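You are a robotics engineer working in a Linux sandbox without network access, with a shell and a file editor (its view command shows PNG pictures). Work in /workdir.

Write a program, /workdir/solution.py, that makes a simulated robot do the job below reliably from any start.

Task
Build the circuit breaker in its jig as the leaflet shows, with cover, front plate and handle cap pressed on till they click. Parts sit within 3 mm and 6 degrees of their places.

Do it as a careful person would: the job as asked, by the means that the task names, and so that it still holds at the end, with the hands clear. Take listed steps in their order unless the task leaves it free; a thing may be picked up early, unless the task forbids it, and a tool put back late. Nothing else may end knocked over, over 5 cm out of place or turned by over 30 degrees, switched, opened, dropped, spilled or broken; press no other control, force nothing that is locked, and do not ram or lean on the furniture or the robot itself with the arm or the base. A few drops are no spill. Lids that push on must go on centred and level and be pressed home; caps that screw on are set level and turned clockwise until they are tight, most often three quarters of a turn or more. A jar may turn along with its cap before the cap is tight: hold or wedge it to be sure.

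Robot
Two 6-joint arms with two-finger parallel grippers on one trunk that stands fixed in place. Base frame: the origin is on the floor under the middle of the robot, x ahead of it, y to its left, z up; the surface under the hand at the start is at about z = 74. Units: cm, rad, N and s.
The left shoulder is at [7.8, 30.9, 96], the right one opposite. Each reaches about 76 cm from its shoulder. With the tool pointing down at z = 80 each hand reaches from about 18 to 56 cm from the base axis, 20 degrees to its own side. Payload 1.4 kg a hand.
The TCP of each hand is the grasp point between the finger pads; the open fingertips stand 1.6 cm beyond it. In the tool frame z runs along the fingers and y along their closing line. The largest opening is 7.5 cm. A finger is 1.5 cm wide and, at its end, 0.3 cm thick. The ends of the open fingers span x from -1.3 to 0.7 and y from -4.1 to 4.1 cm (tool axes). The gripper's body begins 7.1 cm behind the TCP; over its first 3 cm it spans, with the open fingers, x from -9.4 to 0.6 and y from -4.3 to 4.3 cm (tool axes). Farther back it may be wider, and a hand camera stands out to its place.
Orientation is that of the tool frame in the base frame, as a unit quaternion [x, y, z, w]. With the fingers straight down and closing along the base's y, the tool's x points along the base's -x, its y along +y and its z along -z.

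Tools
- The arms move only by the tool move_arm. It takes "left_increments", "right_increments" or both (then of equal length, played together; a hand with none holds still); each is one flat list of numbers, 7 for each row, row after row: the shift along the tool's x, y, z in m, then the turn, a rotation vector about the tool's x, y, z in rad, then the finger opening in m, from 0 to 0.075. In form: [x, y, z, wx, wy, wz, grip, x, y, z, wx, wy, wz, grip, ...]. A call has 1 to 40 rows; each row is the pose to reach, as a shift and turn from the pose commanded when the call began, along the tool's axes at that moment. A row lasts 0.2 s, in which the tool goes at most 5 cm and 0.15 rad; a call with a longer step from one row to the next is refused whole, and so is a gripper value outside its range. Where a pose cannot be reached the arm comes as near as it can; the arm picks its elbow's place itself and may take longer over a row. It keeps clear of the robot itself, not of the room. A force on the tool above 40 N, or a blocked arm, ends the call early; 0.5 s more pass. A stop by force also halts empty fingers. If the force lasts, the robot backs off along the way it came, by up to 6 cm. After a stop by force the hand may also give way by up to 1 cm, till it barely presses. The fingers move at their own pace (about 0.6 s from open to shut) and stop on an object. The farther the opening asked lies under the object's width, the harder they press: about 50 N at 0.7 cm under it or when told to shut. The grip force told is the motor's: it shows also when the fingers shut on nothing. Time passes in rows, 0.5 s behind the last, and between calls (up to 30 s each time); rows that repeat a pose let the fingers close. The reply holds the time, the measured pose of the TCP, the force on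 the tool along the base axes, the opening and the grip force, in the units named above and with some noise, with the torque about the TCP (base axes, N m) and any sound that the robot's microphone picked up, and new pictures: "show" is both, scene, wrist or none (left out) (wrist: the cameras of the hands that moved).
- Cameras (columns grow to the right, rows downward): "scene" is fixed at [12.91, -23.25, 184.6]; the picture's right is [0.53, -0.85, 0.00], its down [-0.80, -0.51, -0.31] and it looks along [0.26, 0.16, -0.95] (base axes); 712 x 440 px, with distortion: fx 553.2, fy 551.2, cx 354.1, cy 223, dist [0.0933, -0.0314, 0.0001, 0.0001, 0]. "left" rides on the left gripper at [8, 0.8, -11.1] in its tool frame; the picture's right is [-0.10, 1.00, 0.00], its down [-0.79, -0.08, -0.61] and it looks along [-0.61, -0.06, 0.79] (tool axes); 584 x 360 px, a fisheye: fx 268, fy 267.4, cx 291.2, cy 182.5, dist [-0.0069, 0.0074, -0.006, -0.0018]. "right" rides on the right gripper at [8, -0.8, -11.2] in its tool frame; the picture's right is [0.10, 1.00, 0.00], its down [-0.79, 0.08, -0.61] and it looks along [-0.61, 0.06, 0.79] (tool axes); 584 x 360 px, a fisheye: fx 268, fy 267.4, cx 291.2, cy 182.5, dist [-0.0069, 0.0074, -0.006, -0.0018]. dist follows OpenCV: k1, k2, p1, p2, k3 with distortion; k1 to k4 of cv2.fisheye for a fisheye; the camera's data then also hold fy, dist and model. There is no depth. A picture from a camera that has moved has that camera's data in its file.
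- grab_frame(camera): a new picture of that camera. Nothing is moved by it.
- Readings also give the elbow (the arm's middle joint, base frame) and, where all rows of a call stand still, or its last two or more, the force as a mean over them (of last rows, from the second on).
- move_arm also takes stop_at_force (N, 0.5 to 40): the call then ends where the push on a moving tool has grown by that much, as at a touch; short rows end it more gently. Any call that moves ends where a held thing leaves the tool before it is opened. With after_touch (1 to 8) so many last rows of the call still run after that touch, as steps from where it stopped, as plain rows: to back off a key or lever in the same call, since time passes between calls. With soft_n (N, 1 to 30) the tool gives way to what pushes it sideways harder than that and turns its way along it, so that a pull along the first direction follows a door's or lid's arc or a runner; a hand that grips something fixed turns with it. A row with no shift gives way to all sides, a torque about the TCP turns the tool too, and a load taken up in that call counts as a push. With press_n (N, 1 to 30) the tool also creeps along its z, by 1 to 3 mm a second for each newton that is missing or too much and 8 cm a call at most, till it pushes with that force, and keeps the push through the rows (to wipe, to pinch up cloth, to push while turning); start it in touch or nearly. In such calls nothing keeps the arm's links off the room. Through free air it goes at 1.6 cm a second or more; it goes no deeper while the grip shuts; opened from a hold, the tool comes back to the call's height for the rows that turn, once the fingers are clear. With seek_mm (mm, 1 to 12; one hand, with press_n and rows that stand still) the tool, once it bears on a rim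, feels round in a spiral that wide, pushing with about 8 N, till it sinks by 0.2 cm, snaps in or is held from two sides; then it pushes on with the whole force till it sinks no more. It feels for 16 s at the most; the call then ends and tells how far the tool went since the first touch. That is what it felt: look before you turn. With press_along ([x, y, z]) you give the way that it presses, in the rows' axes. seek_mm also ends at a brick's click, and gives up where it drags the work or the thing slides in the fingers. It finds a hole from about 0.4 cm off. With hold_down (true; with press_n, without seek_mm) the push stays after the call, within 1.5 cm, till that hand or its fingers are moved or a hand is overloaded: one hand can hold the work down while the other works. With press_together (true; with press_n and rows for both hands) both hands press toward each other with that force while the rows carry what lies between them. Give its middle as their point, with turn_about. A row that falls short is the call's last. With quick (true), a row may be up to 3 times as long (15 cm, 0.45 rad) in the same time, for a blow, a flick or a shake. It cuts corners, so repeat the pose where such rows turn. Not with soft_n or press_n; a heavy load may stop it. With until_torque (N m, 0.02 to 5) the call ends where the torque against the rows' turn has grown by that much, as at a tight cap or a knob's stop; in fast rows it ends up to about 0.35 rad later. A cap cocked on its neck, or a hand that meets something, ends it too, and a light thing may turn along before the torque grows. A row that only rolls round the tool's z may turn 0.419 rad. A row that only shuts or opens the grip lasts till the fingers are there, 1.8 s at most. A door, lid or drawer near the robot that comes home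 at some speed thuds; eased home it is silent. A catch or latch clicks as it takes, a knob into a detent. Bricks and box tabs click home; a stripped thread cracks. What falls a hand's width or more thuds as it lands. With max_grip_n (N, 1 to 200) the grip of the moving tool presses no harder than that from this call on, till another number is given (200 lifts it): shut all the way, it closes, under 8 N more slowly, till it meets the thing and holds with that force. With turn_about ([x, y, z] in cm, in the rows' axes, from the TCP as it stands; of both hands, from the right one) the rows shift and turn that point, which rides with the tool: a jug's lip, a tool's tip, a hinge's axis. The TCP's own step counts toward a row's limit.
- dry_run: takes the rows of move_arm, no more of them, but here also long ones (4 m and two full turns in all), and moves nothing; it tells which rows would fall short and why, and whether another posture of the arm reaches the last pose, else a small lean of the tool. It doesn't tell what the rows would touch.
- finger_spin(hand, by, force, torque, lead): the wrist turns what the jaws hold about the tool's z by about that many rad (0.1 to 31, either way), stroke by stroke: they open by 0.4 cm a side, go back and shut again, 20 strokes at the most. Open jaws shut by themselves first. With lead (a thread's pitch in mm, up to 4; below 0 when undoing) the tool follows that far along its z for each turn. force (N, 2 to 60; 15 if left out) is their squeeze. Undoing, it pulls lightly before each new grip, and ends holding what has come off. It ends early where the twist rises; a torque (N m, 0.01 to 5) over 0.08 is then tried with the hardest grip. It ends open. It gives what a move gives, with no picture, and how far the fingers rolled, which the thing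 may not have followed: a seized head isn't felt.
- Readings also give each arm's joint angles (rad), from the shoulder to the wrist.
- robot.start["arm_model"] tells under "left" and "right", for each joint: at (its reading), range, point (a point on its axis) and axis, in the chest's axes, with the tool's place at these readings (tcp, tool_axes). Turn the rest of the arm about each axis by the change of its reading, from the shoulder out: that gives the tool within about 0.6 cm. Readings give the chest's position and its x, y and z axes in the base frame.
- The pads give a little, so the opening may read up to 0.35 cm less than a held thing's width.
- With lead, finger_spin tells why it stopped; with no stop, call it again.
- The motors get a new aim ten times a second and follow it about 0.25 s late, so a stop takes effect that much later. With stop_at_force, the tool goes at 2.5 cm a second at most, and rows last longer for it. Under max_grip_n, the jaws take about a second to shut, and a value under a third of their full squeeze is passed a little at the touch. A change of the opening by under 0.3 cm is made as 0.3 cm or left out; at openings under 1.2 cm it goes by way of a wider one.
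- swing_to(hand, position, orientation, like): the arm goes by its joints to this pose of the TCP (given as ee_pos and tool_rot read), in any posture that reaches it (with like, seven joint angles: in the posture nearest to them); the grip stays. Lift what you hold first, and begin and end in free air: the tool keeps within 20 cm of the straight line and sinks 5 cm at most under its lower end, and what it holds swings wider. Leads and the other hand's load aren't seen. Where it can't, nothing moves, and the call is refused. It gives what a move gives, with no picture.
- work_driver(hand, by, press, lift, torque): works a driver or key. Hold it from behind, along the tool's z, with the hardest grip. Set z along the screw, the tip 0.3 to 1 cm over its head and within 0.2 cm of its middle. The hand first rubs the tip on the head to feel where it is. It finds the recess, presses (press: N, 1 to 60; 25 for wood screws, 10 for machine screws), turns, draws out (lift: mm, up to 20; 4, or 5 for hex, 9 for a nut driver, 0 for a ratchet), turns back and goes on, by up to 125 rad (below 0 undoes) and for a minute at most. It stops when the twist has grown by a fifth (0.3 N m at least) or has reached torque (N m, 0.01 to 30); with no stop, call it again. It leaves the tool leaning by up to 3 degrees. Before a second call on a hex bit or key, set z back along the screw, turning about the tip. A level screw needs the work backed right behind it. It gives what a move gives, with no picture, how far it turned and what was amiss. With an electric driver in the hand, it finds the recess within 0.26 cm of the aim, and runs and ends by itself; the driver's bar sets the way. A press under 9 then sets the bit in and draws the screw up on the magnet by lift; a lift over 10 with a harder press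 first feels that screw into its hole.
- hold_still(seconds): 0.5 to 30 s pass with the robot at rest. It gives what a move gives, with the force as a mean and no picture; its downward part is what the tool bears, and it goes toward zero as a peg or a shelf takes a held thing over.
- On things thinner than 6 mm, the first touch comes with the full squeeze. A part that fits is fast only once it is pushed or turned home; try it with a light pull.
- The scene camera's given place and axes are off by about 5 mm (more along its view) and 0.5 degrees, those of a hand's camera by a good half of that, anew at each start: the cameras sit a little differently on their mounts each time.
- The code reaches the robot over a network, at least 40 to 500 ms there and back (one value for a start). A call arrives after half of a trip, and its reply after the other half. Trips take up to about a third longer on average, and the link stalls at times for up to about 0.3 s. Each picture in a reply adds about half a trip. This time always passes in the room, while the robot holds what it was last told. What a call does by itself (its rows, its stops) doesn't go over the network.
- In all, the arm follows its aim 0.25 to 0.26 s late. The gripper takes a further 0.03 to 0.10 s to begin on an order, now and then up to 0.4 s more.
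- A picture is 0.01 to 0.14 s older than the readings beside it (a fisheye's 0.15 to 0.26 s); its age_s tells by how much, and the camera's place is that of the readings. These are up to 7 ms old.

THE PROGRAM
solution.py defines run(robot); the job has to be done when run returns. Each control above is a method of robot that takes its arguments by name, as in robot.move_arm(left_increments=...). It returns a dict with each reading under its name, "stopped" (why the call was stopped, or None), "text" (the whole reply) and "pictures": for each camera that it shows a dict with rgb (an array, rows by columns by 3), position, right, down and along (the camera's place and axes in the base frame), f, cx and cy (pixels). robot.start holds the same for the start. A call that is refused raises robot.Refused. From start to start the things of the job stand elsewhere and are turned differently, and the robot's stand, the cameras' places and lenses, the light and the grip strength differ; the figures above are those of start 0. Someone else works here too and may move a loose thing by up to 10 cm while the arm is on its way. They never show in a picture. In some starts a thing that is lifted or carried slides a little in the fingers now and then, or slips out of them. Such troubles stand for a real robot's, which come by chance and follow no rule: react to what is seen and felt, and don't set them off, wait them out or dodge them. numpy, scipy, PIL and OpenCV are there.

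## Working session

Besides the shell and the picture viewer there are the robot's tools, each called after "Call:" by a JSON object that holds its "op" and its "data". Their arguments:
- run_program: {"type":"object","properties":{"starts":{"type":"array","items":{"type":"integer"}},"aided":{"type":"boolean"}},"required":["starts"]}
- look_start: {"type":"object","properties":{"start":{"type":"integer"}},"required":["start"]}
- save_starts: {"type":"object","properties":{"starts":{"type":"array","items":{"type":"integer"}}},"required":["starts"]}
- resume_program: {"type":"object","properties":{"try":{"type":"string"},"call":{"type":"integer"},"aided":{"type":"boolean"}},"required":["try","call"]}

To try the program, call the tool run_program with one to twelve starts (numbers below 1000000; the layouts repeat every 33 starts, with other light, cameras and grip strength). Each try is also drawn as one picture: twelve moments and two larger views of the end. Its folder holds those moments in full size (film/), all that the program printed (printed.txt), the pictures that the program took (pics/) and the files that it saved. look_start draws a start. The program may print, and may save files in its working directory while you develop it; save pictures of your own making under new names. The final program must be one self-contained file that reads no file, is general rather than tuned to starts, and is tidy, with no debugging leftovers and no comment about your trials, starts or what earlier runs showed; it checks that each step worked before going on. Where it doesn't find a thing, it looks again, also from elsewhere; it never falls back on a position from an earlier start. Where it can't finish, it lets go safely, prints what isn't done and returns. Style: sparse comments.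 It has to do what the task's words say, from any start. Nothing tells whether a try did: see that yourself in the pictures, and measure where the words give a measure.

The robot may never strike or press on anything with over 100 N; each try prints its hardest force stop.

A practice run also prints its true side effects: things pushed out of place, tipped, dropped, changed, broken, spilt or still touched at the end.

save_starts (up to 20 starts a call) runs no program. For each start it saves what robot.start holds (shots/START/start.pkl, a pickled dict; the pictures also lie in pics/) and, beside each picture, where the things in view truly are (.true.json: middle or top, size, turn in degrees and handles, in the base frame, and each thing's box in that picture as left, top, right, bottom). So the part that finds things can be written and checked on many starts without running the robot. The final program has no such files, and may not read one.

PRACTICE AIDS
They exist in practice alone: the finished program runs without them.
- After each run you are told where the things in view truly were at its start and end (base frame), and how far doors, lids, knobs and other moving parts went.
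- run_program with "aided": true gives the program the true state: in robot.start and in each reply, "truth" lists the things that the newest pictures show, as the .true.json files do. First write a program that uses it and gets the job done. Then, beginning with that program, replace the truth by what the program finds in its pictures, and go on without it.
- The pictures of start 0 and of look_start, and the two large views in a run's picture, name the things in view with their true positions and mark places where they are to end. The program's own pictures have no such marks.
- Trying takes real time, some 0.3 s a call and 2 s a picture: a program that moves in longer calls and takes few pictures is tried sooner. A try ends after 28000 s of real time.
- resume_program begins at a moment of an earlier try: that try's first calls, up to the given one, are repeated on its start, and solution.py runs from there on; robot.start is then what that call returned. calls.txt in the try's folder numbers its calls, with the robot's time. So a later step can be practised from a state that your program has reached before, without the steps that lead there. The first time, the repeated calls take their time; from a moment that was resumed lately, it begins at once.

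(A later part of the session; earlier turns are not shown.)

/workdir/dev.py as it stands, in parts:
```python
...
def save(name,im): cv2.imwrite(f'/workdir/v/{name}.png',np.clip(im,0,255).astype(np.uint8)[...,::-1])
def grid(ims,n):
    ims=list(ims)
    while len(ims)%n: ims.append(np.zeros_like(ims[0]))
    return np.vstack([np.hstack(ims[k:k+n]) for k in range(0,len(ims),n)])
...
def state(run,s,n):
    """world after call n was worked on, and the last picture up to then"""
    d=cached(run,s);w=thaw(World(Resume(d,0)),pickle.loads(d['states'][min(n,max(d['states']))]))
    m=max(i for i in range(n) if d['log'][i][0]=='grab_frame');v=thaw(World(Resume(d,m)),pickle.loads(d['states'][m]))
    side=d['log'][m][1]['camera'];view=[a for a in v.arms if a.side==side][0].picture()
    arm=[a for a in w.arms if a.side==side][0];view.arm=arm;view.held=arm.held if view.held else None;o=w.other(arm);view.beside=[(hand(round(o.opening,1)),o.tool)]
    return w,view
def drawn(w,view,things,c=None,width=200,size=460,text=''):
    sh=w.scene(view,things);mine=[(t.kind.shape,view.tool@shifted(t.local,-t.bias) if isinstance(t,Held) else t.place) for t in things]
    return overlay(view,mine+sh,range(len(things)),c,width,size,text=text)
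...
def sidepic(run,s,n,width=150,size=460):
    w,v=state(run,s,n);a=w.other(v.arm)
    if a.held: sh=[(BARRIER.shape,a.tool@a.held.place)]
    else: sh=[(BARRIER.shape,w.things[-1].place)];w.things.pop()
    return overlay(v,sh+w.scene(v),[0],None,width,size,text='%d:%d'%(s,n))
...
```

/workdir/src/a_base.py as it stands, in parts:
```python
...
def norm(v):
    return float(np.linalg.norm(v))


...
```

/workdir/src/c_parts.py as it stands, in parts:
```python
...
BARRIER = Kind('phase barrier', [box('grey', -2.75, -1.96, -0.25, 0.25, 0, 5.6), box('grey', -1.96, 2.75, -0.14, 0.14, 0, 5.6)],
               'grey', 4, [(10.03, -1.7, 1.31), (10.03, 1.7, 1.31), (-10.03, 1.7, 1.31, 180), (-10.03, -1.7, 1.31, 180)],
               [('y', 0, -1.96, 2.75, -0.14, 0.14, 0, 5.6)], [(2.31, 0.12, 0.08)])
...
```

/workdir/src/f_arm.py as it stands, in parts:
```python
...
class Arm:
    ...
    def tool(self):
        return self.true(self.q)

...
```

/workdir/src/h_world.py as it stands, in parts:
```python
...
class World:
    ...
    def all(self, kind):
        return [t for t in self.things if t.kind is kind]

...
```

Call:
{"op": "run_program", "data": {"starts": [6,8,10,14,16,17,18,21,22,32,24,25]}}

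```text
start 6: the program ran to its end; ended at 1419 s after 568 calls; force stops 0; side effects: none; picture: runs/021_start6/film.png
truly, at the start (base frame, cm): fixed contact middle [50.6, 24.9, 75.7], turned 64.0 degrees; splitter pack middle [64.3, -17.5, 76.0], turned -74.0 degrees; trip unit middle [34.8, -22.6, 76.2], turned -95.0 degrees; fixed contact middle [34.5, -12.0, 75.7], turned -7.0 degrees; splitter pack middle [50.1, -5.0, 76.0], turned -87.0 degrees; trip unit middle [46.2, -51.2, 76.2], turned -82.0 degrees; fixed contact middle [64.6, -28.5, 75.7], turned -83.0 degrees; splitter pack middle [34.5, 3.1, 76.0], turned -56.0 degrees; trip unit middle [59.0, -46.6, 76.2], turned 151.0 degrees; contact crossbar middle [63.4, 15.1, 75.3], turned -36.0 degrees; toggle mechanism middle [54.7, -0.6, 77.8], turned -2.0 degrees; alarm switch middle [52.4, -51.5, 75.1], turned -60.0 degrees; shunt release middle [64.6, -35.3, 75.1], turned -31.0 degrees; phase barrier middle [46.1, 14.0, 77.3], turned 0.0 degrees; phase barrier middle [48.7, 14.0, 77.3], turned 0.0 degrees; phase barrier middle [51.3, 14.0, 77.3], turned 0.0 degrees
truly, at the end (base frame, cm): fixed contact middle [55.2, -23.4, 77.0], turned -90.0 degrees; trip unit middle [44.5, -20.1, 77.5], turned -90.0 degrees; fixed contact middle [55.2, -20.0, 77.0], turned -90.0 degrees; trip unit middle [44.5, -16.6, 77.5], turned -90.0 degrees; fixed contact middle [55.2, -16.6, 77.0], turned -90.0 degrees; trip unit middle [44.6, -23.4, 77.5], turned -90.0 degrees; phase barrier middle [60.1, -21.7, 78.0], turned -90.0 degrees; phase barrier middle [60.1, -18.3, 78.0], turned -90.0 degrees; phase barrier middle [51.2, 14.0, 77.3], turned 0.0 degrees; phase barrier middle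 [40.0, -18.4, 78.0], turned 90.0 degrees; vented cover middle [50.0, -20.0, 79.3], turned -90.0 degrees; front plate middle [50.0, -20.0, 81.1], turned -89.0 degrees; handle cap middle [49.9, -20.1, 83.1], turned -90.0 degrees
507 TROUBLE the phase barrier is not where it was
517 TROUBLE the phase barrier is not where it was
527 TROUBLE the phase barrier is not where it was
537 TROUBLE the phase barrier is not where it was
547 TROUBLE the phase barrier is not where it was
557 TROUBLE the phase barrier is not where it was
567 TROUBLE the phase barrier is not where it was
Stopped: the phase barrier is not where it was. Not fitted: phase barrier.
calls 568 pictures 160 real 2074 cpu 152 MB 271

start 8: the program ran to its end; ended at 1261 s after 555 calls; force stops 0; side effects: none; picture: runs/021_start8/film.png
truly, at the start (base frame, cm): fixed contact middle [37.3, 21.1, 75.7], turned 95.0 degrees; splitter pack middle [29.8, -10.5, 76.0], turned -128.0 degrees; trip unit middle [57.7, -4.4, 76.2], turned -61.0 degrees; fixed contact middle [30.7, 42.2, 75.7], turned -161.0 degrees; splitter pack middle [45.2, 17.4, 76.0], turned -66.0 degrees; trip unit middle [50.3, -46.9, 76.2], turned 102.0 degrees; fixed contact middle [52.5, 17.3, 75.7], turned 102.0 degrees; splitter pack middle [55.6, 28.5, 76.0], turned 22.0 degrees; trip unit middle [62.3, -34.6, 76.2], turned -9.0 degrees; contact crossbar middle [44.0, 9.5, 75.3], turned 167.0 degrees; toggle mechanism middle [32.4, 12.9, 77.8], turned 163.0 degrees; alarm switch middle [57.9, -25.0, 75.1], turned 14.0 degrees; shunt release middle [49.5, -24.2, 75.1], turned -48.0 degrees; phase barrier middle [41.1, 29.0, 77.3], turned 0.0 degrees; phase barrier middle [43.7, 29.0, 77.3], turned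 0.0 degrees; phase barrier middle [46.3, 29.0, 77.3], turned 0.0 degrees
truly, at the end (base frame, cm): fixed contact middle [50.2, -5.0, 77.0], turned -90.0 degrees; trip unit middle [39.6, -4.9, 77.5], turned -90.0 degrees; fixed contact middle [50.1, -1.6, 77.0], turned -89.0 degrees; trip unit middle [39.6, -1.6, 77.5], turned -90.0 degrees; trip unit middle [39.5, -8.4, 77.5], turned -90.0 degrees; toggle mechanism middle [44.8, -5.0, 79.0], turned -89.0 degrees; phase barrier middle [34.9, -3.3, 78.0], turned 90.0 degrees; phase barrier middle [34.9, -6.7, 78.0], turned 90.0 degrees; phase barrier middle [58.5, 0.1, 74.2], turned -88.0 degrees; phase barrier middle [55.1, -6.7, 78.0], turned -90.0 degrees; vented cover middle [45.0, -5.0, 79.3], turned -90.0 degrees; front plate middle [45.0, -5.0, 81.1], turned -89.0 degrees; handle cap middle [45.0, -5.0, 83.1], turned -89.0 degrees
480    DOES NOT SIT
494    DOES NOT SIT
Not sure: the phase barrier may not sit right.
calls 555 pictures 142 real 1891 cpu 124 MB 262

start 10: the program ran to its end; ended at 1486 s after 530 calls; force stops 0; side effects: none; picture: runs/021_start10/film.png
truly, at the start (base frame, cm): fixed contact middle [58.7, -35.4, 75.7], turned -75.0 degrees; splitter pack middle [60.1, 8.0, 76.0], turned 66.0 degrees; trip unit middle [61.2, -9.9, 76.2], turned -37.0 degrees; fixed contact middle [55.1, -1.7, 75.7], turned -15.0 degrees; splitter pack middle [32.7, 31.2, 76.0], turned 18.0 degrees; trip unit middle [52.6, -51.0, 76.2], turned -7.0 degrees; fixed contact middle [41.8, 6.4, 75.7], turned 19.0 degrees; splitter pack middle [30.9, -17.2, 76.0], turned 161.0 degrees; trip unit middle [31.8, -53.6, 76.2], turned 149.0 degrees; contact crossbar middle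 [52.0, 30.7, 75.3], turned -15.0 degrees; toggle mechanism middle [65.2, 18.5, 77.8], turned -120.0 degrees; alarm switch middle [39.8, -52.4, 75.1], turned 158.0 degrees; shunt release middle [48.3, -42.6, 75.1], turned 51.0 degrees; phase barrier middle [41.1, 19.0, 77.3], turned 0.0 degrees; phase barrier middle [43.7, 19.0, 77.3], turned 0.0 degrees; phase barrier middle [46.3, 19.0, 77.3], turned 0.0 degrees
truly, at the end (base frame, cm): fixed contact middle [50.2, -11.7, 77.0], turned -90.0 degrees; trip unit middle [39.5, -18.4, 77.5], turned -90.0 degrees; fixed contact middle [50.2, -18.5, 77.0], turned -90.0 degrees; trip unit middle [39.6, -11.6, 77.5], turned -90.0 degrees; fixed contact middle [50.1, -15.0, 77.0], turned -90.0 degrees; trip unit middle [39.5, -15.1, 77.5], turned -90.0 degrees; phase barrier middle [47.0, -28.2, 74.2], turned 45.0 degrees; phase barrier middle [43.7, 19.0, 77.3], turned 0.0 degrees; phase barrier middle [46.3, 19.0, 77.3], turned 0.0 degrees; phase barrier middle [48.9, 19.0, 77.3], turned 0.0 degrees; vented cover middle [45.0, -15.0, 79.3], turned -90.0 degrees; front plate middle [45.0, -15.0, 81.1], turned -90.0 degrees; handle cap middle [44.9, -15.1, 83.1], turned -90.0 degrees
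290 TROUBLE the spot for the toggle mechanism is not free
485 TROUBLE the phase barrier sits badly in the fingers
491 TROUBLE the phase barrier sits badly in the fingers
497 TROUBLE the phase barrier sits badly in the fingers
503 TROUBLE the phase barrier sits badly in the fingers
509 TROUBLE the phase barrier sits badly in the fingers
515 TROUBLE the phase barrier sits badly in the fingers
521 TROUBLE the phase barrier sits badly in the fingers
Stopped: the phase barrier sits badly in the fingers. Not fitted: phase barrier, phase barrier, phase barrier, phase barrier.
calls 530 pictures 143 real 2162 cpu 134 MB 269

start 14: the program ran to its end; ended at 1046 s after 463 calls; force stops 0; side effects: none; picture: runs/021_start14/film.png
truly, at the start (base frame, cm): fixed contact middle [51.1, -0.2, 75.7], turned -28.0 degrees; splitter pack middle [55.7, -12.1, 76.0], turned 72.0 degrees; trip unit middle [55.9, -40.4, 76.2], turned 79.0 degrees; fixed contact middle [26.2, -9.2, 75.7], turned 24.0 degrees; splitter pack middle [55.0, 20.3, 76.0], turned -40.0 degrees; trip unit middle [46.8, -38.1, 76.2], turned -104.0 degrees; fixed contact middle [39.1, -1.6, 75.7], turned -44.0 degrees; splitter pack middle [40.2, 5.9, 76.0], turned 43.0 degrees; trip unit middle [50.2, -28.2, 76.2], turned 149.0 degrees; contact crossbar middle [28.4, 1.2, 75.3], turned 46.0 degrees; toggle mechanism middle [27.0, 11.9, 77.8], turned 143.0 degrees; alarm switch middle [25.8, -15.7, 75.1], turned -146.0 degrees; shunt release middle [50.5, -52.7, 75.1], turned -12.0 degrees; phase barrier middle [36.1, 19.0, 77.3], turned 0.0 degrees; phase barrier middle [38.7, 19.0, 77.3], turned 0.0 degrees; phase barrier middle [41.3, 19.0, 77.3], turned 0.0 degrees
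truly, at the end (base frame, cm): fixed contact middle [45.2, -18.5, 77.0], turned -90.0 degrees; trip unit middle [34.6, -18.5, 77.5], turned -90.0 degrees; fixed contact middle [45.2, -11.7, 77.0], turned -90.0 degrees; trip unit middle [34.6, -15.1, 77.5], turned -90.0 degrees; fixed contact middle [45.2, -15.1, 77.0], turned -90.0 degrees; trip unit middle [34.6, -11.7, 77.5], turned -90.0 degrees; toggle mechanism middle [39.8, -15.1, 79.0], turned -90.0 degrees; phase barrier middle [50.1, -16.8, 78.0], turned -90.0 degrees; phase barrier middle [50.1, -13.4, 78.0], turned -90.0 degrees; phase barrier middle [30.0, -16.8, 78.0], turned 90.0 degrees; phase barrier middle [30.0, -13.4, 78.0], turned 90.0 degrees; vented cover middle [40.0, -15.0, 79.3], turned -90.0 degrees; front plate middle [40.0, -15.0, 81.1], turned -90.0 degrees; handle cap middle [40.1, -15.1, 83.1], turned 91.0 degrees
166 TROUBLE the trip unit is not where it was
The circuit breaker is built.
calls 463 pictures 127 real 1571 cpu 112 MB 261

start 16: the program ran to its end; ended at 1358 s after 560 calls; force stops 0; side effects: none; picture: runs/021_start16/film.png
truly, at the start (base frame, cm): fixed contact middle [51.4, 11.5, 75.7], turned 31.0 degrees; splitter pack middle [52.2, 4.7, 76.0], turned -150.0 degrees; trip unit middle [29.7, -20.1, 76.2], turned 122.0 degrees; fixed contact middle [59.1, -8.2, 75.7], turned 172.0 degrees; splitter pack middle [51.2, -0.9, 76.0], turned 36.0 degrees; trip unit middle [57.5, -33.9, 76.2], turned -61.0 degrees; fixed contact middle [45.1, 0.1, 75.7], turned 38.0 degrees; splitter pack middle [60.5, 12.0, 76.0], turned -64.0 degrees; trip unit middle [50.3, -45.6, 76.2], turned -134.0 degrees; contact crossbar middle [36.4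, 8.6, 75.3], turned -64.0 degrees; toggle mechanism middle [64.4, 23.2, 77.8], turned 8.0 degrees; alarm switch middle [29.9, -42.4, 75.1], turned -171.0 degrees; shunt release middle [30.0, -47.7, 75.1], turned -86.0 degrees; phase barrier middle [41.1, 19.0, 77.3], turned 0.0 degrees; phase barrier middle [43.7, 19.0, 77.3], turned 0.0 degrees; phase barrier middle [46.3, 19.0, 77.3], turned 0.0 degrees
truly, at the end (base frame, cm): fixed contact middle [50.2, -18.4, 77.0], turned -90.0 degrees; trip unit middle [39.5, -11.6, 77.5], turned -90.0 degrees; fixed contact middle [50.2, -15.0, 77.0], turned -91.0 degrees; trip unit middle [39.6, -18.4, 77.5], turned -90.0 degrees; fixed contact middle [50.2, -11.6, 77.0], turned -90.0 degrees; trip unit middle [39.6, -14.9, 77.5], turned -90.0 degrees; phase barrier middle [56.2, -33.0, 74.2], turned -150.0 degrees; phase barrier middle [43.8, 19.0, 77.3], turned 0.0 degrees; phase barrier middle [46.3, 19.0, 77.3], turned 0.0 degrees; phase barrier middle [48.9, 19.0, 77.3], turned 0.0 degrees; vented cover middle [45.0, -15.0, 79.3], turned -90.0 degrees; front plate middle [45.0, -15.0, 81.1], turned -90.0 degrees; handle cap middle [45.0, -14.9, 83.1], turned -90.0 degrees
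166    DOES NOT SIT
280 TROUBLE the fingers missed the trip unit
476 TROUBLE the handle cap does not go in
515 TROUBLE the phase barrier sits badly in the fingers
521 TROUBLE the phase barrier sits badly in the fingers
527 TROUBLE the phase barrier sits badly in the fingers
533 TROUBLE the phase barrier sits badly in the fingers
539 TROUBLE the phase barrier sits badly in the fingers
545 TROUBLE the phase barrier sits badly in the fingers
551 TROUBLE the phase barrier sits badly in the fingers
Stopped: the phase barrier sits badly in the fingers. Not fitted: phase barrier, phase barrier, phase barrier, phase barrier.
calls 560 pictures 150 real 2100 cpu 124 MB 261

start 17: the program ran to its end; ended at 1147 s after 500 calls; force stops 0; side effects: none; picture: runs/021_start17/film.png
truly, at the start (base frame, cm): fixed contact middle [29.9, -6.7, 75.7], turned -42.0 degrees; splitter pack middle [42.7, 21.6, 76.0], turned 155.0 degrees; trip unit middle [57.9, -13.5, 76.2], turned 30.0 degrees; fixed contact middle [60.2, -1.0, 75.7], turned 160.0 degrees; splitter pack middle [45.4, 15.4, 76.0], turned 163.0 degrees; trip unit middle [46.4, -34.1, 76.2], turned -62.0 degrees; fixed contact middle [43.6, 8.4, 75.7], turned -170.0 degrees; splitter pack middle [59.0, 22.8, 76.0], turned -60.0 degrees; trip unit middle [62.2, -39.2, 76.2], turned 9.0 degrees; contact crossbar middle [53.5, 12.9, 75.3], turned 114.0 degrees; toggle mechanism middle [36.6, 19.0, 77.8], turned -119.0 degrees; alarm switch middle [59.7, -25.0, 75.1], turned -109.0 degrees; shunt release middle [32.3, -13.7, 75.1], turned 0.0 degrees; phase barrier middle [41.1, 29.0, 77.3], turned 0.0 degrees; phase barrier middle [43.7, 29.0, 77.3], turned 0.0 degrees; phase barrier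 middle [46.3, 29.0, 77.3], turned 0.0 degrees
truly, at the end (base frame, cm): fixed contact middle [50.2, -4.9, 77.0], turned -90.0 degrees; trip unit middle [39.5, -1.6, 77.5], turned -90.0 degrees; fixed contact middle [50.2, -8.4, 77.0], turned -90.0 degrees; trip unit middle [39.5, -4.9, 77.5], turned -90.0 degrees; fixed contact middle [50.2, -1.5, 77.0], turned -90.0 degrees; trip unit middle [39.5, -8.4, 77.5], turned -89.0 degrees; phase barrier middle [55.1, -3.3, 78.0], turned -90.0 degrees; phase barrier middle [34.9, -3.3, 78.0], turned 90.0 degrees; phase barrier middle [34.9, -6.7, 78.0], turned 90.0 degrees; phase barrier middle [55.1, -6.7, 78.0], turned -90.0 degrees; vented cover middle [45.0, -5.0, 79.3], turned -90.0 degrees; front plate middle [45.0, -5.0, 81.1], turned -89.0 degrees; handle cap middle [45.1, -5.0, 83.1], turned -89.0 degrees
The circuit breaker is built.
calls 500 pictures 135 real 1665 cpu 118 MB 263

start 18: the program ran to its end; ended at 1661 s after 705 calls; force stops 0; side effects: none; picture: runs/021_start18/film.png
truly, at the start (base frame, cm): fixed contact middle [55.3, -24.0, 75.7], turned -52.0 degrees; splitter pack middle [41.1, 17.9, 76.0], turned -172.0 degrees; trip unit middle [52.7, -37.0, 76.2], turned 69.0 degrees; fixed contact middle [48.2, -18.2, 75.7], turned 152.0 degrees; splitter pack middle [46.0, 13.7, 76.0], turned 104.0 degrees; trip unit middle [59.9, -0.2, 76.2], turned 146.0 degrees; fixed contact middle [55.4, 12.9, 75.7], turned 72.0 degrees; splitter pack middle [53.8, 32.7, 76.0], turned -148.0 degrees; trip unit middle [60.7, -9.9, 76.2], turned 103.0 degrees; contact crossbar middle [31.1, -0.2, 75.3], turned 102.0 degrees; toggle mechanism middle [63.7, 33.2, 77.8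], turned -147.0 degrees; alarm switch middle [28.2, -16.5, 75.1], turned -176.0 degrees; shunt release middle [42.5, -35.4, 75.1], turned -79.0 degrees; phase barrier middle [41.1, 29.0, 77.3], turned 0.0 degrees; phase barrier middle [43.7, 29.0, 77.3], turned 0.0 degrees; phase barrier middle [46.3, 29.0, 77.3], turned 0.0 degrees
truly, at the end (base frame, cm): trip unit middle [39.6, -5.0, 77.5], turned -90.0 degrees; trip unit middle [39.6, -8.4, 77.5], turned -90.0 degrees; fixed contact middle [50.2, -8.5, 77.0], turned -91.0 degrees; trip unit middle [39.6, -1.6, 77.5], turned -92.0 degrees; toggle mechanism middle [44.7, -5.0, 79.0], turned -90.0 degrees; phase barrier middle [35.0, -3.4, 78.0], turned 90.0 degrees; phase barrier middle [35.0, -6.8, 78.0], turned 90.0 degrees; phase barrier middle [55.1, -6.8, 78.0], turned -90.0 degrees; phase barrier middle [55.1, -3.4, 78.0], turned -90.0 degrees; vented cover middle [45.0, -5.0, 79.3], turned -90.0 degrees; front plate middle [45.0, -5.0, 81.1], turned -90.0 degrees; handle cap middle [45.0, -5.0, 83.1], turned 91.0 degrees
143 TROUBLE the splitter pack slipped out of the fingers
218 TROUBLE the trip unit is not where it was
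370    DOES NOT SIT
386    DOES NOT SIT
406 TROUBLE the toggle mechanism does not sit right
547 TROUBLE the fingers do not get down round the handle cap
629    DOES NOT SIT
The circuit breaker is built.
calls 705 pictures 185 real 2351 cpu 142 MB 263

start 21: the program ran to its end; ended at 1900 s after 700 calls; force stops 0; side effects: none; picture: runs/021_start21/film.png
truly, at the start (base frame, cm): fixed contact middle [57.2, 13.3, 75.7], turned 35.0 degrees; splitter pack middle [61.9, -8.1, 76.0], turned 81.0 degrees; trip unit middle [43.2, -45.6, 76.2], turned 178.0 degrees; fixed contact middle [53.9, -25.3, 75.7], turned 168.0 degrees; splitter pack middle [39.9, 8.6, 76.0], turned 63.0 degrees; trip unit middle [36.5, -54.9, 76.2], turned -76.0 degrees; fixed contact middle [36.1, 30.5, 75.7], turned 18.0 degrees; splitter pack middle [62.5, 5.9, 76.0], turned 70.0 degrees; trip unit middle [53.7, -41.2, 76.2], turned -129.0 degrees; contact crossbar middle [28.2, 14.5, 75.3], turned 31.0 degrees; toggle mechanism middle [42.7, 15.4, 77.8], turned -81.0 degrees; alarm switch middle [28.8, -22.3, 75.1], turned 150.0 degrees; shunt release middle [70.0, -24.5, 75.1], turned 161.0 degrees; phase barrier middle [41.1, 24.0, 77.3], turned 0.0 degrees; phase barrier middle [43.7, 24.0, 77.3], turned 0.0 degrees; phase barrier middle [46.3, 24.0, 77.3], turned 0.0 degrees
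truly, at the end (base frame, cm): fixed contact middle [50.2, -13.4, 77.0], turned -91.0 degrees; trip unit middle [39.6, -6.7, 77.5], turned -90.0 degrees; trip unit middle [39.6, -10.0, 77.5], turned -90.0 degrees; trip unit middle [39.6, -13.4, 77.5], turned -90.0 degrees; phase barrier middle [55.1, -11.7, 78.0], turned -90.0 degrees; phase barrier middle [35.0, -8.4, 78.0], turned 90.0 degrees; phase barrier middle [35.0, -11.8, 78.0], turned 90.0 degrees; phase barrier middle [55.1, -8.3, 78.0], turned -90.0 degrees; vented cover middle [45.0, -10.0, 79.3], turned -90.0 degrees; front plate middle [45.0, -10.0, 81.1], turned -89.0 degrees; handle cap middle [45.0, -10.0, 83.1], turned 90.0 degrees
434 TROUBLE the phase barrier sits badly in the fingers
505 TROUBLE the phase barrier does not go in
553 TROUBLE the phase barrier does not go in
599 TROUBLE the phase barrier does not go in
646 TROUBLE the phase barrier does not go in
The circuit breaker is built.
calls 700 pictures 212 real 2899 cpu 181 MB 273

start 22: the program ran to its end; ended at 1256 s after 461 calls; force stops 0; side effects: none; picture: runs/021_start22/film.png
truly, at the start (base frame, cm): fixed contact middle [34.9, -5.8, 75.7], turned 171.0 degrees; splitter pack middle [53.4, 11.4, 76.0], turned -82.0 degrees; trip unit middle [65.4, -13.3, 76.2], turned -23.0 degrees; fixed contact middle [65.2, -2.7, 75.7], turned 133.0 degrees; splitter pack middle [57.0, 17.4, 76.0], turned -176.0 degrees; trip unit middle [50.2, -46.4, 76.2], turned -32.0 degrees; fixed contact middle [65.1, 5.3, 75.7], turned 40.0 degrees; splitter pack middle [58.9, 11.2, 76.0], turned 7.0 degrees; trip unit middle [61.8, -42.1, 76.2], turned 131.0 degrees; contact crossbar middle [42.1, 13.1,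 75.3], turned 128.0 degrees; toggle mechanism middle [51.4, 41.7, 77.8], turned 144.0 degrees; alarm switch middle [62.3, -22.8, 75.1], turned -153.0 degrees; shunt release middle [44.7, -32.0, 75.1], turned 91.0 degrees; phase barrier middle [46.1, 29.0, 77.3], turned 0.0 degrees; phase barrier middle [48.7, 29.0, 77.3], turned 0.0 degrees; phase barrier middle [51.3, 29.0, 77.3], turned 0.0 degrees
truly, at the end (base frame, cm): fixed contact middle [55.2, -5.0, 77.0], turned -90.0 degrees; splitter pack middle [53.4, 11.4, 76.0], turned -82.0 degrees; trip unit middle [65.4, -13.3, 76.2], turned -23.0 degrees; fixed contact middle [55.2, -1.6, 77.0], turned -90.0 degrees; splitter pack middle [57.0, 17.4, 76.0], turned -176.0 degrees; trip unit middle [50.2, -46.4, 76.2], turned -32.0 degrees; fixed contact middle [48.9, 7.0, 75.7], turned -45.0 degrees; splitter pack middle [58.9, 11.2, 76.0], turned 7.0 degrees; trip unit middle [61.8, -42.1, 76.2], turned 131.0 degrees; contact crossbar middle [42.1, 13.1, 75.3], turned 128.0 degrees; toggle mechanism middle [51.4, 41.7, 77.8], turned 144.0 degrees; alarm switch middle [62.3, -22.8, 75.1], turned -153.0 degrees; shunt release middle [44.7, -32.0, 75.1], turned 91.0 degrees; phase barrier middle [46.1, 29.0, 77.3], turned 0.0 degrees; phase barrier middle [48.7, 29.0, 77.3], turned 0.0 degrees; phase barrier middle [51.3, 29.0, 77.3], turned 0.0 degrees
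86 TROUBLE the fixed contact slipped out of the fingers
150 TROUBLE the fixed contact does not go in
200 TROUBLE the fixed contact does not go in
249 TROUBLE the fixed contact does not go in
315 TROUBLE the fixed contact does not go in
385 TROUBLE the fixed contact does not go in
452 TROUBLE the fixed contact does not go in
Stopped: the fixed contact does not go in. Not fitted: fixed contact, fixed contact, splitter pack, splitter pack, splitter pack, trip unit, trip unit, trip unit, contact crossbar, toggle mechanism, cover, alarm switch, shunt release, front plate, handle cap, phase barrier, phase barrier, phase barrier, phase barrier.
calls 461 pictures 107 real 2167 cpu 110 MB 242

start 32: the program ran to its end; ended at 1399 s after 541 calls; force stops 0; side effects: none; picture: runs/021_start32/film.png
truly, at the start (base frame, cm): fixed contact middle [53.7, 34.9, 75.7], turned -94.0 degrees; splitter pack middle [39.8, -10.6, 76.0], turned -93.0 degrees; trip unit middle [68.1, -21.5, 76.2], turned -136.0 degrees; fixed contact middle [39.8, -4.3, 75.7], turned 143.0 degrees; splitter pack middle [55.0, 9.6, 76.0], turned 72.0 degrees; trip unit middle [60.8, -18.3, 76.2], turned -71.0 degrees; fixed contact middle [44.7, 14.4, 75.7], turned 120.0 degrees; splitter pack middle [66.0, 12.4, 76.0], turned -122.0 degrees; trip unit middle [41.3, -45.7, 76.2], turned -86.0 degrees; contact crossbar middle [44.5, 40.6, 75.3], turned 73.0 degrees; toggle mechanism middle [57.5, 17.4, 77.8], turned 146.0 degrees; alarm switch middle [47.4, -50.1, 75.1], turned -83.0 degrees; shunt release middle [55.7, -35.1, 75.1], turned 24.0 degrees; phase barrier middle [51.1, 29.0, 77.3], turned 0.0 degrees; phase barrier middle [53.7, 29.0, 77.3], turned 0.0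 degrees; phase barrier middle [56.3, 29.0, 77.3], turned 0.0 degrees
truly, at the end (base frame, cm): fixed contact middle [59.9, -8.4, 77.3], turned -91.0 degrees; splitter pack middle [39.8, -10.6, 76.0], turned -93.0 degrees; trip unit middle [68.1, -21.5, 76.2], turned -136.0 degrees; fixed contact middle [59.4, -1.7, 77.3], turned -89.0 degrees; splitter pack middle [55.0, 9.6, 76.0], turned 72.0 degrees; trip unit middle [60.8, -18.3, 76.2], turned -71.0 degrees; fixed contact middle [60.2, -5.1, 77.0], turned -90.0 degrees; splitter pack middle [66.0, 12.4, 76.0], turned -122.0 degrees; trip unit middle [41.3, -45.7, 76.2], turned -86.0 degrees; contact crossbar middle [44.5, 40.6, 75.3], turned 73.0 degrees; toggle mechanism middle [57.5, 17.4, 77.8], turned 146.0 degrees; alarm switch middle [47.4, -50.1, 75.1], turned -83.0 degrees; shunt release middle [55.7, -35.1, 75.1], turned 24.0 degrees; phase barrier middle [51.1, 29.0, 77.3], turned 0.0 degrees; phase barrier middle [53.7, 29.0, 77.3], turned 0.0 degrees; phase barrier middle [56.2, 29.0, 77.3], turned 0.0 degrees
63 TROUBLE the fixed contact sits badly in the fingers
108    DOES NOT SIT
120    DOES NOT SIT
136 TROUBLE the fixed contact does not sit right
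153 TROUBLE the fixed contact sits badly in the fingers
222 TROUBLE the fixed contact does not go in
294 TROUBLE the fixed contact sits badly in the fingers
375    DOES NOT SIT
424 TROUBLE the fixed contact slipped out of the fingers
450 TROUBLE no fixed contact is to be seen
468 TROUBLE no fixed contact is to be seen
486 TROUBLE no fixed contact is to be seen
504 TROUBLE no fixed contact is to be seen
522 TROUBLE no fixed contact is to be seen
540 TROUBLE no fixed contact is to be seen
Stopped: no fixed contact is to be seen. Not fitted: fixed contact, splitter pack, splitter pack, splitter pack, trip unit, trip unit, trip unit, contact crossbar, toggle mechanism, cover, alarm switch, shunt release, front plate, handle cap, phase barrier, phase barrier, phase barrier, phase barrier.
calls 541 pictures 143 real 2065 cpu 283 MB 233

start 24: the program ran to its end; ended at 1678 s after 642 calls; force stops 0; side effects: none; picture: runs/021_start24/film.png
truly, at the start (base frame, cm): fixed contact middle [55.5, 18.1, 75.7], turned 59.0 degrees; splitter pack middle [54.8, 36.4, 76.0], turned -133.0 degrees; trip unit middle [56.5, -32.6, 76.2], turned -162.0 degrees; fixed contact middle [28.5, 31.3, 75.7], turned 128.0 degrees; splitter pack middle [61.0, 4.9, 76.0], turned 160.0 degrees; trip unit middle [57.0, -46.2, 76.2], turned -169.0 degrees; fixed contact middle [62.8, 20.6, 75.7], turned 130.0 degrees; splitter pack middle [46.9, 37.4, 76.0], turned 128.0 degrees; trip unit middle [55.3, -17.5, 76.2], turned 82.0 degrees; contact crossbar middle [31.5, 12.7, 75.3], turned -113.0 degrees; toggle mechanism middle [40.6, 17.8, 77.8], turned 99.0 degrees; alarm switch middle [48.3, -19.9, 75.1], turned 168.0 degrees; shunt release middle [31.6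, 3.5, 75.1], turned 40.0 degrees; phase barrier middle [41.1, 29.0, 77.3], turned 0.0 degrees; phase barrier middle [43.7, 29.0, 77.3], turned 0.0 degrees; phase barrier middle [46.3, 29.0, 77.3], turned 0.0 degrees
truly, at the end (base frame, cm): fixed contact middle [50.2, -5.0, 77.0], turned -90.0 degrees; trip unit middle [39.6, -5.0, 77.5], turned -90.0 degrees; fixed contact middle [50.2, -1.6, 77.0], turned -90.0 degrees; trip unit middle [39.6, -8.4, 77.5], turned -91.0 degrees; fixed contact middle [50.2, -8.4, 77.0], turned -89.0 degrees; trip unit middle [39.6, -1.6, 77.5], turned -92.0 degrees; toggle mechanism middle [44.7, -5.1, 79.0], turned -90.0 degrees; phase barrier middle [55.1, -3.3, 78.0], turned -90.0 degrees; phase barrier middle [35.0, -3.3, 78.0], turned 90.0 degrees; phase barrier middle [35.0, -6.7, 78.0], turned 90.0 degrees; phase barrier middle [55.1, -6.7, 78.0], turned -90.0 degrees; vented cover middle [45.0, -5.0, 79.3], turned -90.0 degrees; front plate middle [45.0, -5.0, 81.1], turned -89.0 degrees; handle cap middle [45.0, -5.1, 83.1], turned 90.0 degrees
91 TROUBLE something stands next to the fixed contact
101 TROUBLE something stands next to the fixed contact
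370 TROUBLE the cover does not go in
518 TROUBLE the phase barrier sits badly in the fingers
The circuit breaker is built.
calls 642 pictures 172 real 2486 cpu 147 MB 269

start 25: the program ran to its end; ended at 1371 s after 576 calls; force stops 0; side effects: none; picture: runs/021_start25/film.png
truly, at the start (base frame, cm): fixed contact middle [55.3, 5.6, 75.7], turned -107.0 degrees; splitter pack middle [38.2, 22.3, 76.0], turned 88.0 degrees; trip unit middle [51.2, -18.6, 76.2], turned 147.0 degrees; fixed contact middle [26.9, 12.8, 75.7], turned 156.0 degrees; splitter pack middle [24.2, -3.8, 76.0], turned 20.0 degrees; trip unit middle [51.2, -38.8, 76.2], turned 14.0 degrees; fixed contact middle [23.2, 3.9, 75.7], turned -31.0 degrees; splitter pack middle [44.8, 41.1, 76.0], turned -94.0 degrees; trip unit middle [52.9, -31.2, 76.2], turned 24.0 degrees; contact crossbar middle [36.6, 13.3, 75.3], turned 154.0 degrees; toggle mechanism middle [51.8, 24.5, 77.8], turned -65.0 degrees; alarm switch middle [43.9, -47.6, 75.1], turned 73.0 degrees; shunt release middle [23.9, -11.9, 75.1], turned 4.0 degrees; phase barrier middle [36.1, 29.0, 77.3], turned 0.0 degrees; phase barrier middle [38.7, 29.0, 77.3], turned 0.0 degrees; phase barrier middle [41.3, 29.0, 77.3], turned 0.0 degrees
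truly, at the end (base frame, cm): trip unit middle [34.6, -8.5, 77.5], turned -90.0 degrees; fixed contact middle [45.2, -8.5, 77.0], turned -90.0 degrees; trip unit middle [34.6, -5.1, 77.5], turned -90.0 degrees; trip unit middle [34.6, -1.6, 77.5], turned -90.0 degrees; toggle mechanism middle [39.9, -5.1, 79.0], turned -90.0 degrees; phase barrier middle [30.0, -3.3, 78.0], turned 90.0 degrees; phase barrier middle [30.0, -6.7, 78.0], turned 90.0 degrees; phase barrier middle [50.1, -3.3, 78.0], turned -90.0 degrees; phase barrier middle [50.1, -6.8, 78.0], turned -90.0 degrees; vented cover middle [40.0, -5.0, 79.3], turned -90.0 degrees; front plate middle [40.0, -5.0, 81.1], turned -90.0 degrees; handle cap middle [56.0, -21.7, 74.7], turned 135.0 degrees
44 TROUBLE the fixed contact is not where it was
81 TROUBLE the fixed contact slipped out of the fingers
412    DOES NOT SIT
420    DOES NOT SIT
444 TROUBLE the left hand does not get where it should
447 TROUBLE the left hand does not get where it should
495    DOES NOT SIT
The circuit breaker is built.
calls 576 pictures 150 real 2015 cpu 119 MB 265
```

```bash
cd /workdir && cp -r src src_021; awk '$1>=497 && $1<=518' runs/021_start6/say.txt | cut -c1-170; echo; awk '$1>=466 && $1<=492' runs/021_start10/say.txt | cut -c1-170;  echo; awk '$1>=498 && $1<=516' runs/021_start16/say.txt | cut -c1-170
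```

```text
500    jig 0.86 343 [-0.11 -0.18 -0.17] [-0.17 -0.02  0.17]
500    side sits 0.33 [ 0.05  0.   -0.15] [0.  0.5 0. ]
504    jig 0.76 536 [-0.15 -0.15 -0.  ] [ 0.01 -0.12  0.32]
504    sits 0.69
504    off [-0.    0.14 -0.05] [0.8  2.28 0.11] misfit 7.5
504 MARK phase barrier 0
504 phase barrier [-10.03  -1.7    1.31] phas [52. 14.] Ly60/60=11.9
506    rehearsed [ 0.2  -0.04  0.16]
507    sight 0.09+0.48 [-0.19 -0.13  0.13] 0.3
507 TROUBLE the phase barrier is not where it was
514    looked again; missing []
514 MARK phase barrier 1
514 phase barrier [-10.03  -1.7    1.31] phas [52. 14.] Ly60/60=12.5
516    rehearsed [-0.11 -0.05 -0.1 ]
517    sight 0.11+0.43 [-0.26 -0.53 -0.06] 0.5
517 TROUBLE the phase barrier is not where it was

466    held 0.39 [-0.09  0.02  0.04] [-0.02 -0.01  0.06] bias 0.15
468    rehearsed [-0.03 -0.13 -0.14]
469    jig 0.61 47 [-0.04 -0.1  -0.08] [ 0.03  0.03 -0.03]
471    jig 0.70 523 [-0.19 -0.24 -0.15] [ 0.22  0.13 -0.37]
471    side 0.85 [-0.35  0.    0.04] [ 0. -1.  0.]
472    peck [ 0.01 -0.01  1.87] [ 0.07  0.11 -0.1 ] 1.41 [-1.   0.   4.1] False
473    peck [1.24 0.14 1.63] [ 0.34 -2.67  0.03] -0.90 [-2.5 -0.8  9.3] False
473    aim [-0. -0.] through 0.00 drop 0.00
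474    jig 0.00 0 [-0.  0. -0.] [0. 0. 0.]
475    jig 0.64 527 [-0.2  -0.28 -0.18] [ 0.16  0.18 -0.49]
475    side 0.30 [-0.35  0.   -0.38] [ 0. 14.  0.]
476    peck [ 0.37 -0.02  1.99] [ 0.14 -0.85  0.04] 1.41 [-0.6  0.   2.6] False
476    aim [-0. -0.] through 0.00 drop 0.00
477    peck [0.26 0.04 2.18] [ 0.05 -0.85 -0.1 ] 1.41 [ 0.3 -0.3  2.9] False
477    aim [ 0.08 -0.  ] through 0.00 drop 0.00
478    peck [0.34 0.1  2.08] [ 0.03 -1.21 -0.1 ] 1.41 [-1.8  0.2  3.5] False
478    aim [ 0.08 -0.  ] through 0.00 drop 0.00
479    jig 0.81 24 [-0.   -0.47  0.06] [-0.01 -0.02 -0.12]
480    jig 0.60 523 [-0.2  -0.31 -0.17] [ 0.28  0.15 -0.39]
480    side 0.36 [-0.33  0.   -0.28] [ 0. 14.  0.]
481    peck [0.12 0.09 1.92] [ 0.34 -0.58 -0.1 ] 1.41 [-0.6  0.5  4. ] False
481    aim [ 0.08 -0.  ] through 0.00 drop 0.00
482    peck [0.16 0.08 1.97] [ 0.42 -0.84  0.05] 1.41 [0.6 0.9 2.8] False
482    aim [ 0.04 -0.  ] through 0.00 drop 0.00
483    peck [-0.03  0.12  1.95] [ 0.15 -0.8   0.1 ] 1.41 [-0.5  0.3  3.7] False
483    aim [ 0.04 -0.  ] through 0.00 drop 0.00
484    jig 0.74 29 [-0.   -0.21  0.05] [-0.01 -0.01 -0.09]
485    jig 0.58 523 [-0.18 -0.29 -0.18] [ 0.28  0.1  -0.3 ]
485    side 0.45 [-0.17  0.   -0.27] [ 0. 14.  0.]
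485 TROUBLE the phase barrier sits badly in the fingers
485 MARK phase barrier 1
485 phase barrier [10.03 -1.7   1.31] phas [40. 19.] Ry35/35=2.9
488    rehearsed [-0.27  0.   -0.01]
489    jig 0.38 7 [ 0.   -0.08  0.01] [-0.  0.  0.]
491    jig 0.66 515 [-0.25 -0.29 -0.16] [ 0.22  0.09 -0.4 ]
491    side 0.84 [-0.    0.   -0.05] [0.  2.5 0. ]
491 TROUBLE the phase barrier sits badly in the fingers
491 MARK phase barrier 2
491 phase barrier [10.03 -1.7   1.31] phas [40. 19.] Ry35/35=2.9

498    peck [-0.01 -0.06  0.08] [-0.07 -0.11 -0.24] -0.90 [1.3 2.1 6.8] False
498    aim [-0.   -0.08] through 0.99 drop 0.00
499    HEARD snap None
499    pressed 20 [-1.3 -0.7 21.8] True
500    end [ 0.07 -0.11  0.01]
504    jig 0.64 587 [ 0.01 -0.06  0.03] [0.33 0.03 0.09]
504    host 0.00 0 [-0.05 -0.07 -0.  ] [ 0.   -0.   -0.49]
504    sits 0.65
504    off [-0.13 -0.42 -0.32] [-1.25  0.4   0.49] misfit 7.7
504 MARK phase barrier 0
504 phase barrier [10.03 -1.7   1.31] phas [41. 20.] Ry40/40=3.8
506    rehearsed [ 0.13 -0.02  0.16]
507    sight 0.43+0.45 [ 0.34 -0.12  0.2 ] -0.0
508    at [-0.05  0.03  0.02] [ 0.01 -0.12 -0.07] [0.5 0.  0.4]
509    grip 0.27 of 0.28
510    held 0.59 [-0.31  0.02  0.04] [-0.02 -0.    0.04] bias 0.25
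512    rehearsed [-0.13 -0.09 -0.22]
513    jig 0.81 20 [-0.07 -0.12 -0.03] [ 0.02 -0.    0.02]
515    jig 0.73 511 [-0.13 -0.13  0.03] [-0.14 -0.07 -0.29]
515    side 0.89 [-0.65  0.    0.06] [0.  0.5 0. ]
515 TROUBLE the phase barrier sits badly in the fingers
515 MARK phase barrier 1
515 phase barrier [10.03 -1.7   1.31] phas [42. 20.] Ry40/40=3.8
```

```bash
cd /workdir && ./py <<'E'
import dev;dev.LOUD=False
w,v=state(21,6,507);t=[t for t in w.all(BARRIER) if t.host is not w.jig][0]
a=drawn(w,v,[t],width=260,size=420,text='6:507')
ims=[a]
for s,n in ((10,471),(10,475),(16,515)): ims.append(sidepic(21,s,n,130,420))
for s,n in ((16,507),(16,510)):
    w,v=state(21,s,n);t=v.held or min(w.all(BARRIER),key=lambda t:norm(t.middle-v.tool[:3,3]))
    ims.append(drawn(w,v,[t],width=300,size=420,text='%d:%d'%(s,n)))
save('a',grid(ims,3))
E
awk '$1>=460 && $1<=466' runs/021_start10/say.txt | cut -c1-170
```

```text
460    jig 0.73 595 [ 0.03 -0.1   0.11] [0.17 0.08 0.  ]
460    host 0.00 0 [-0.02 -0.05  0.  ] [-0.    0.    0.31]
460    sits 0.69
460    off [ 0.02  0.12 -0.08] [ 1.39 -3.8  -1.91] misfit 9.7
460 MARK phase barrier 0
460 phase barrier [10.03 -1.7   1.31] phas [40. 19.] Ry35/35=2.9
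462    rehearsed [0.   0.05 0.18]
463    sight 0.46+0.54 [ 0.11 -0.13  0.23] 0.1
464    at [ 0.13 -0.06 -0.09] [-0.04  0.08 -0.03] [1.1 0.5 1. ]
465    grip 0.37 of 0.28
466    held 0.39 [-0.09  0.02  0.04] [-0.02 -0.01  0.06] bias 0.15
```

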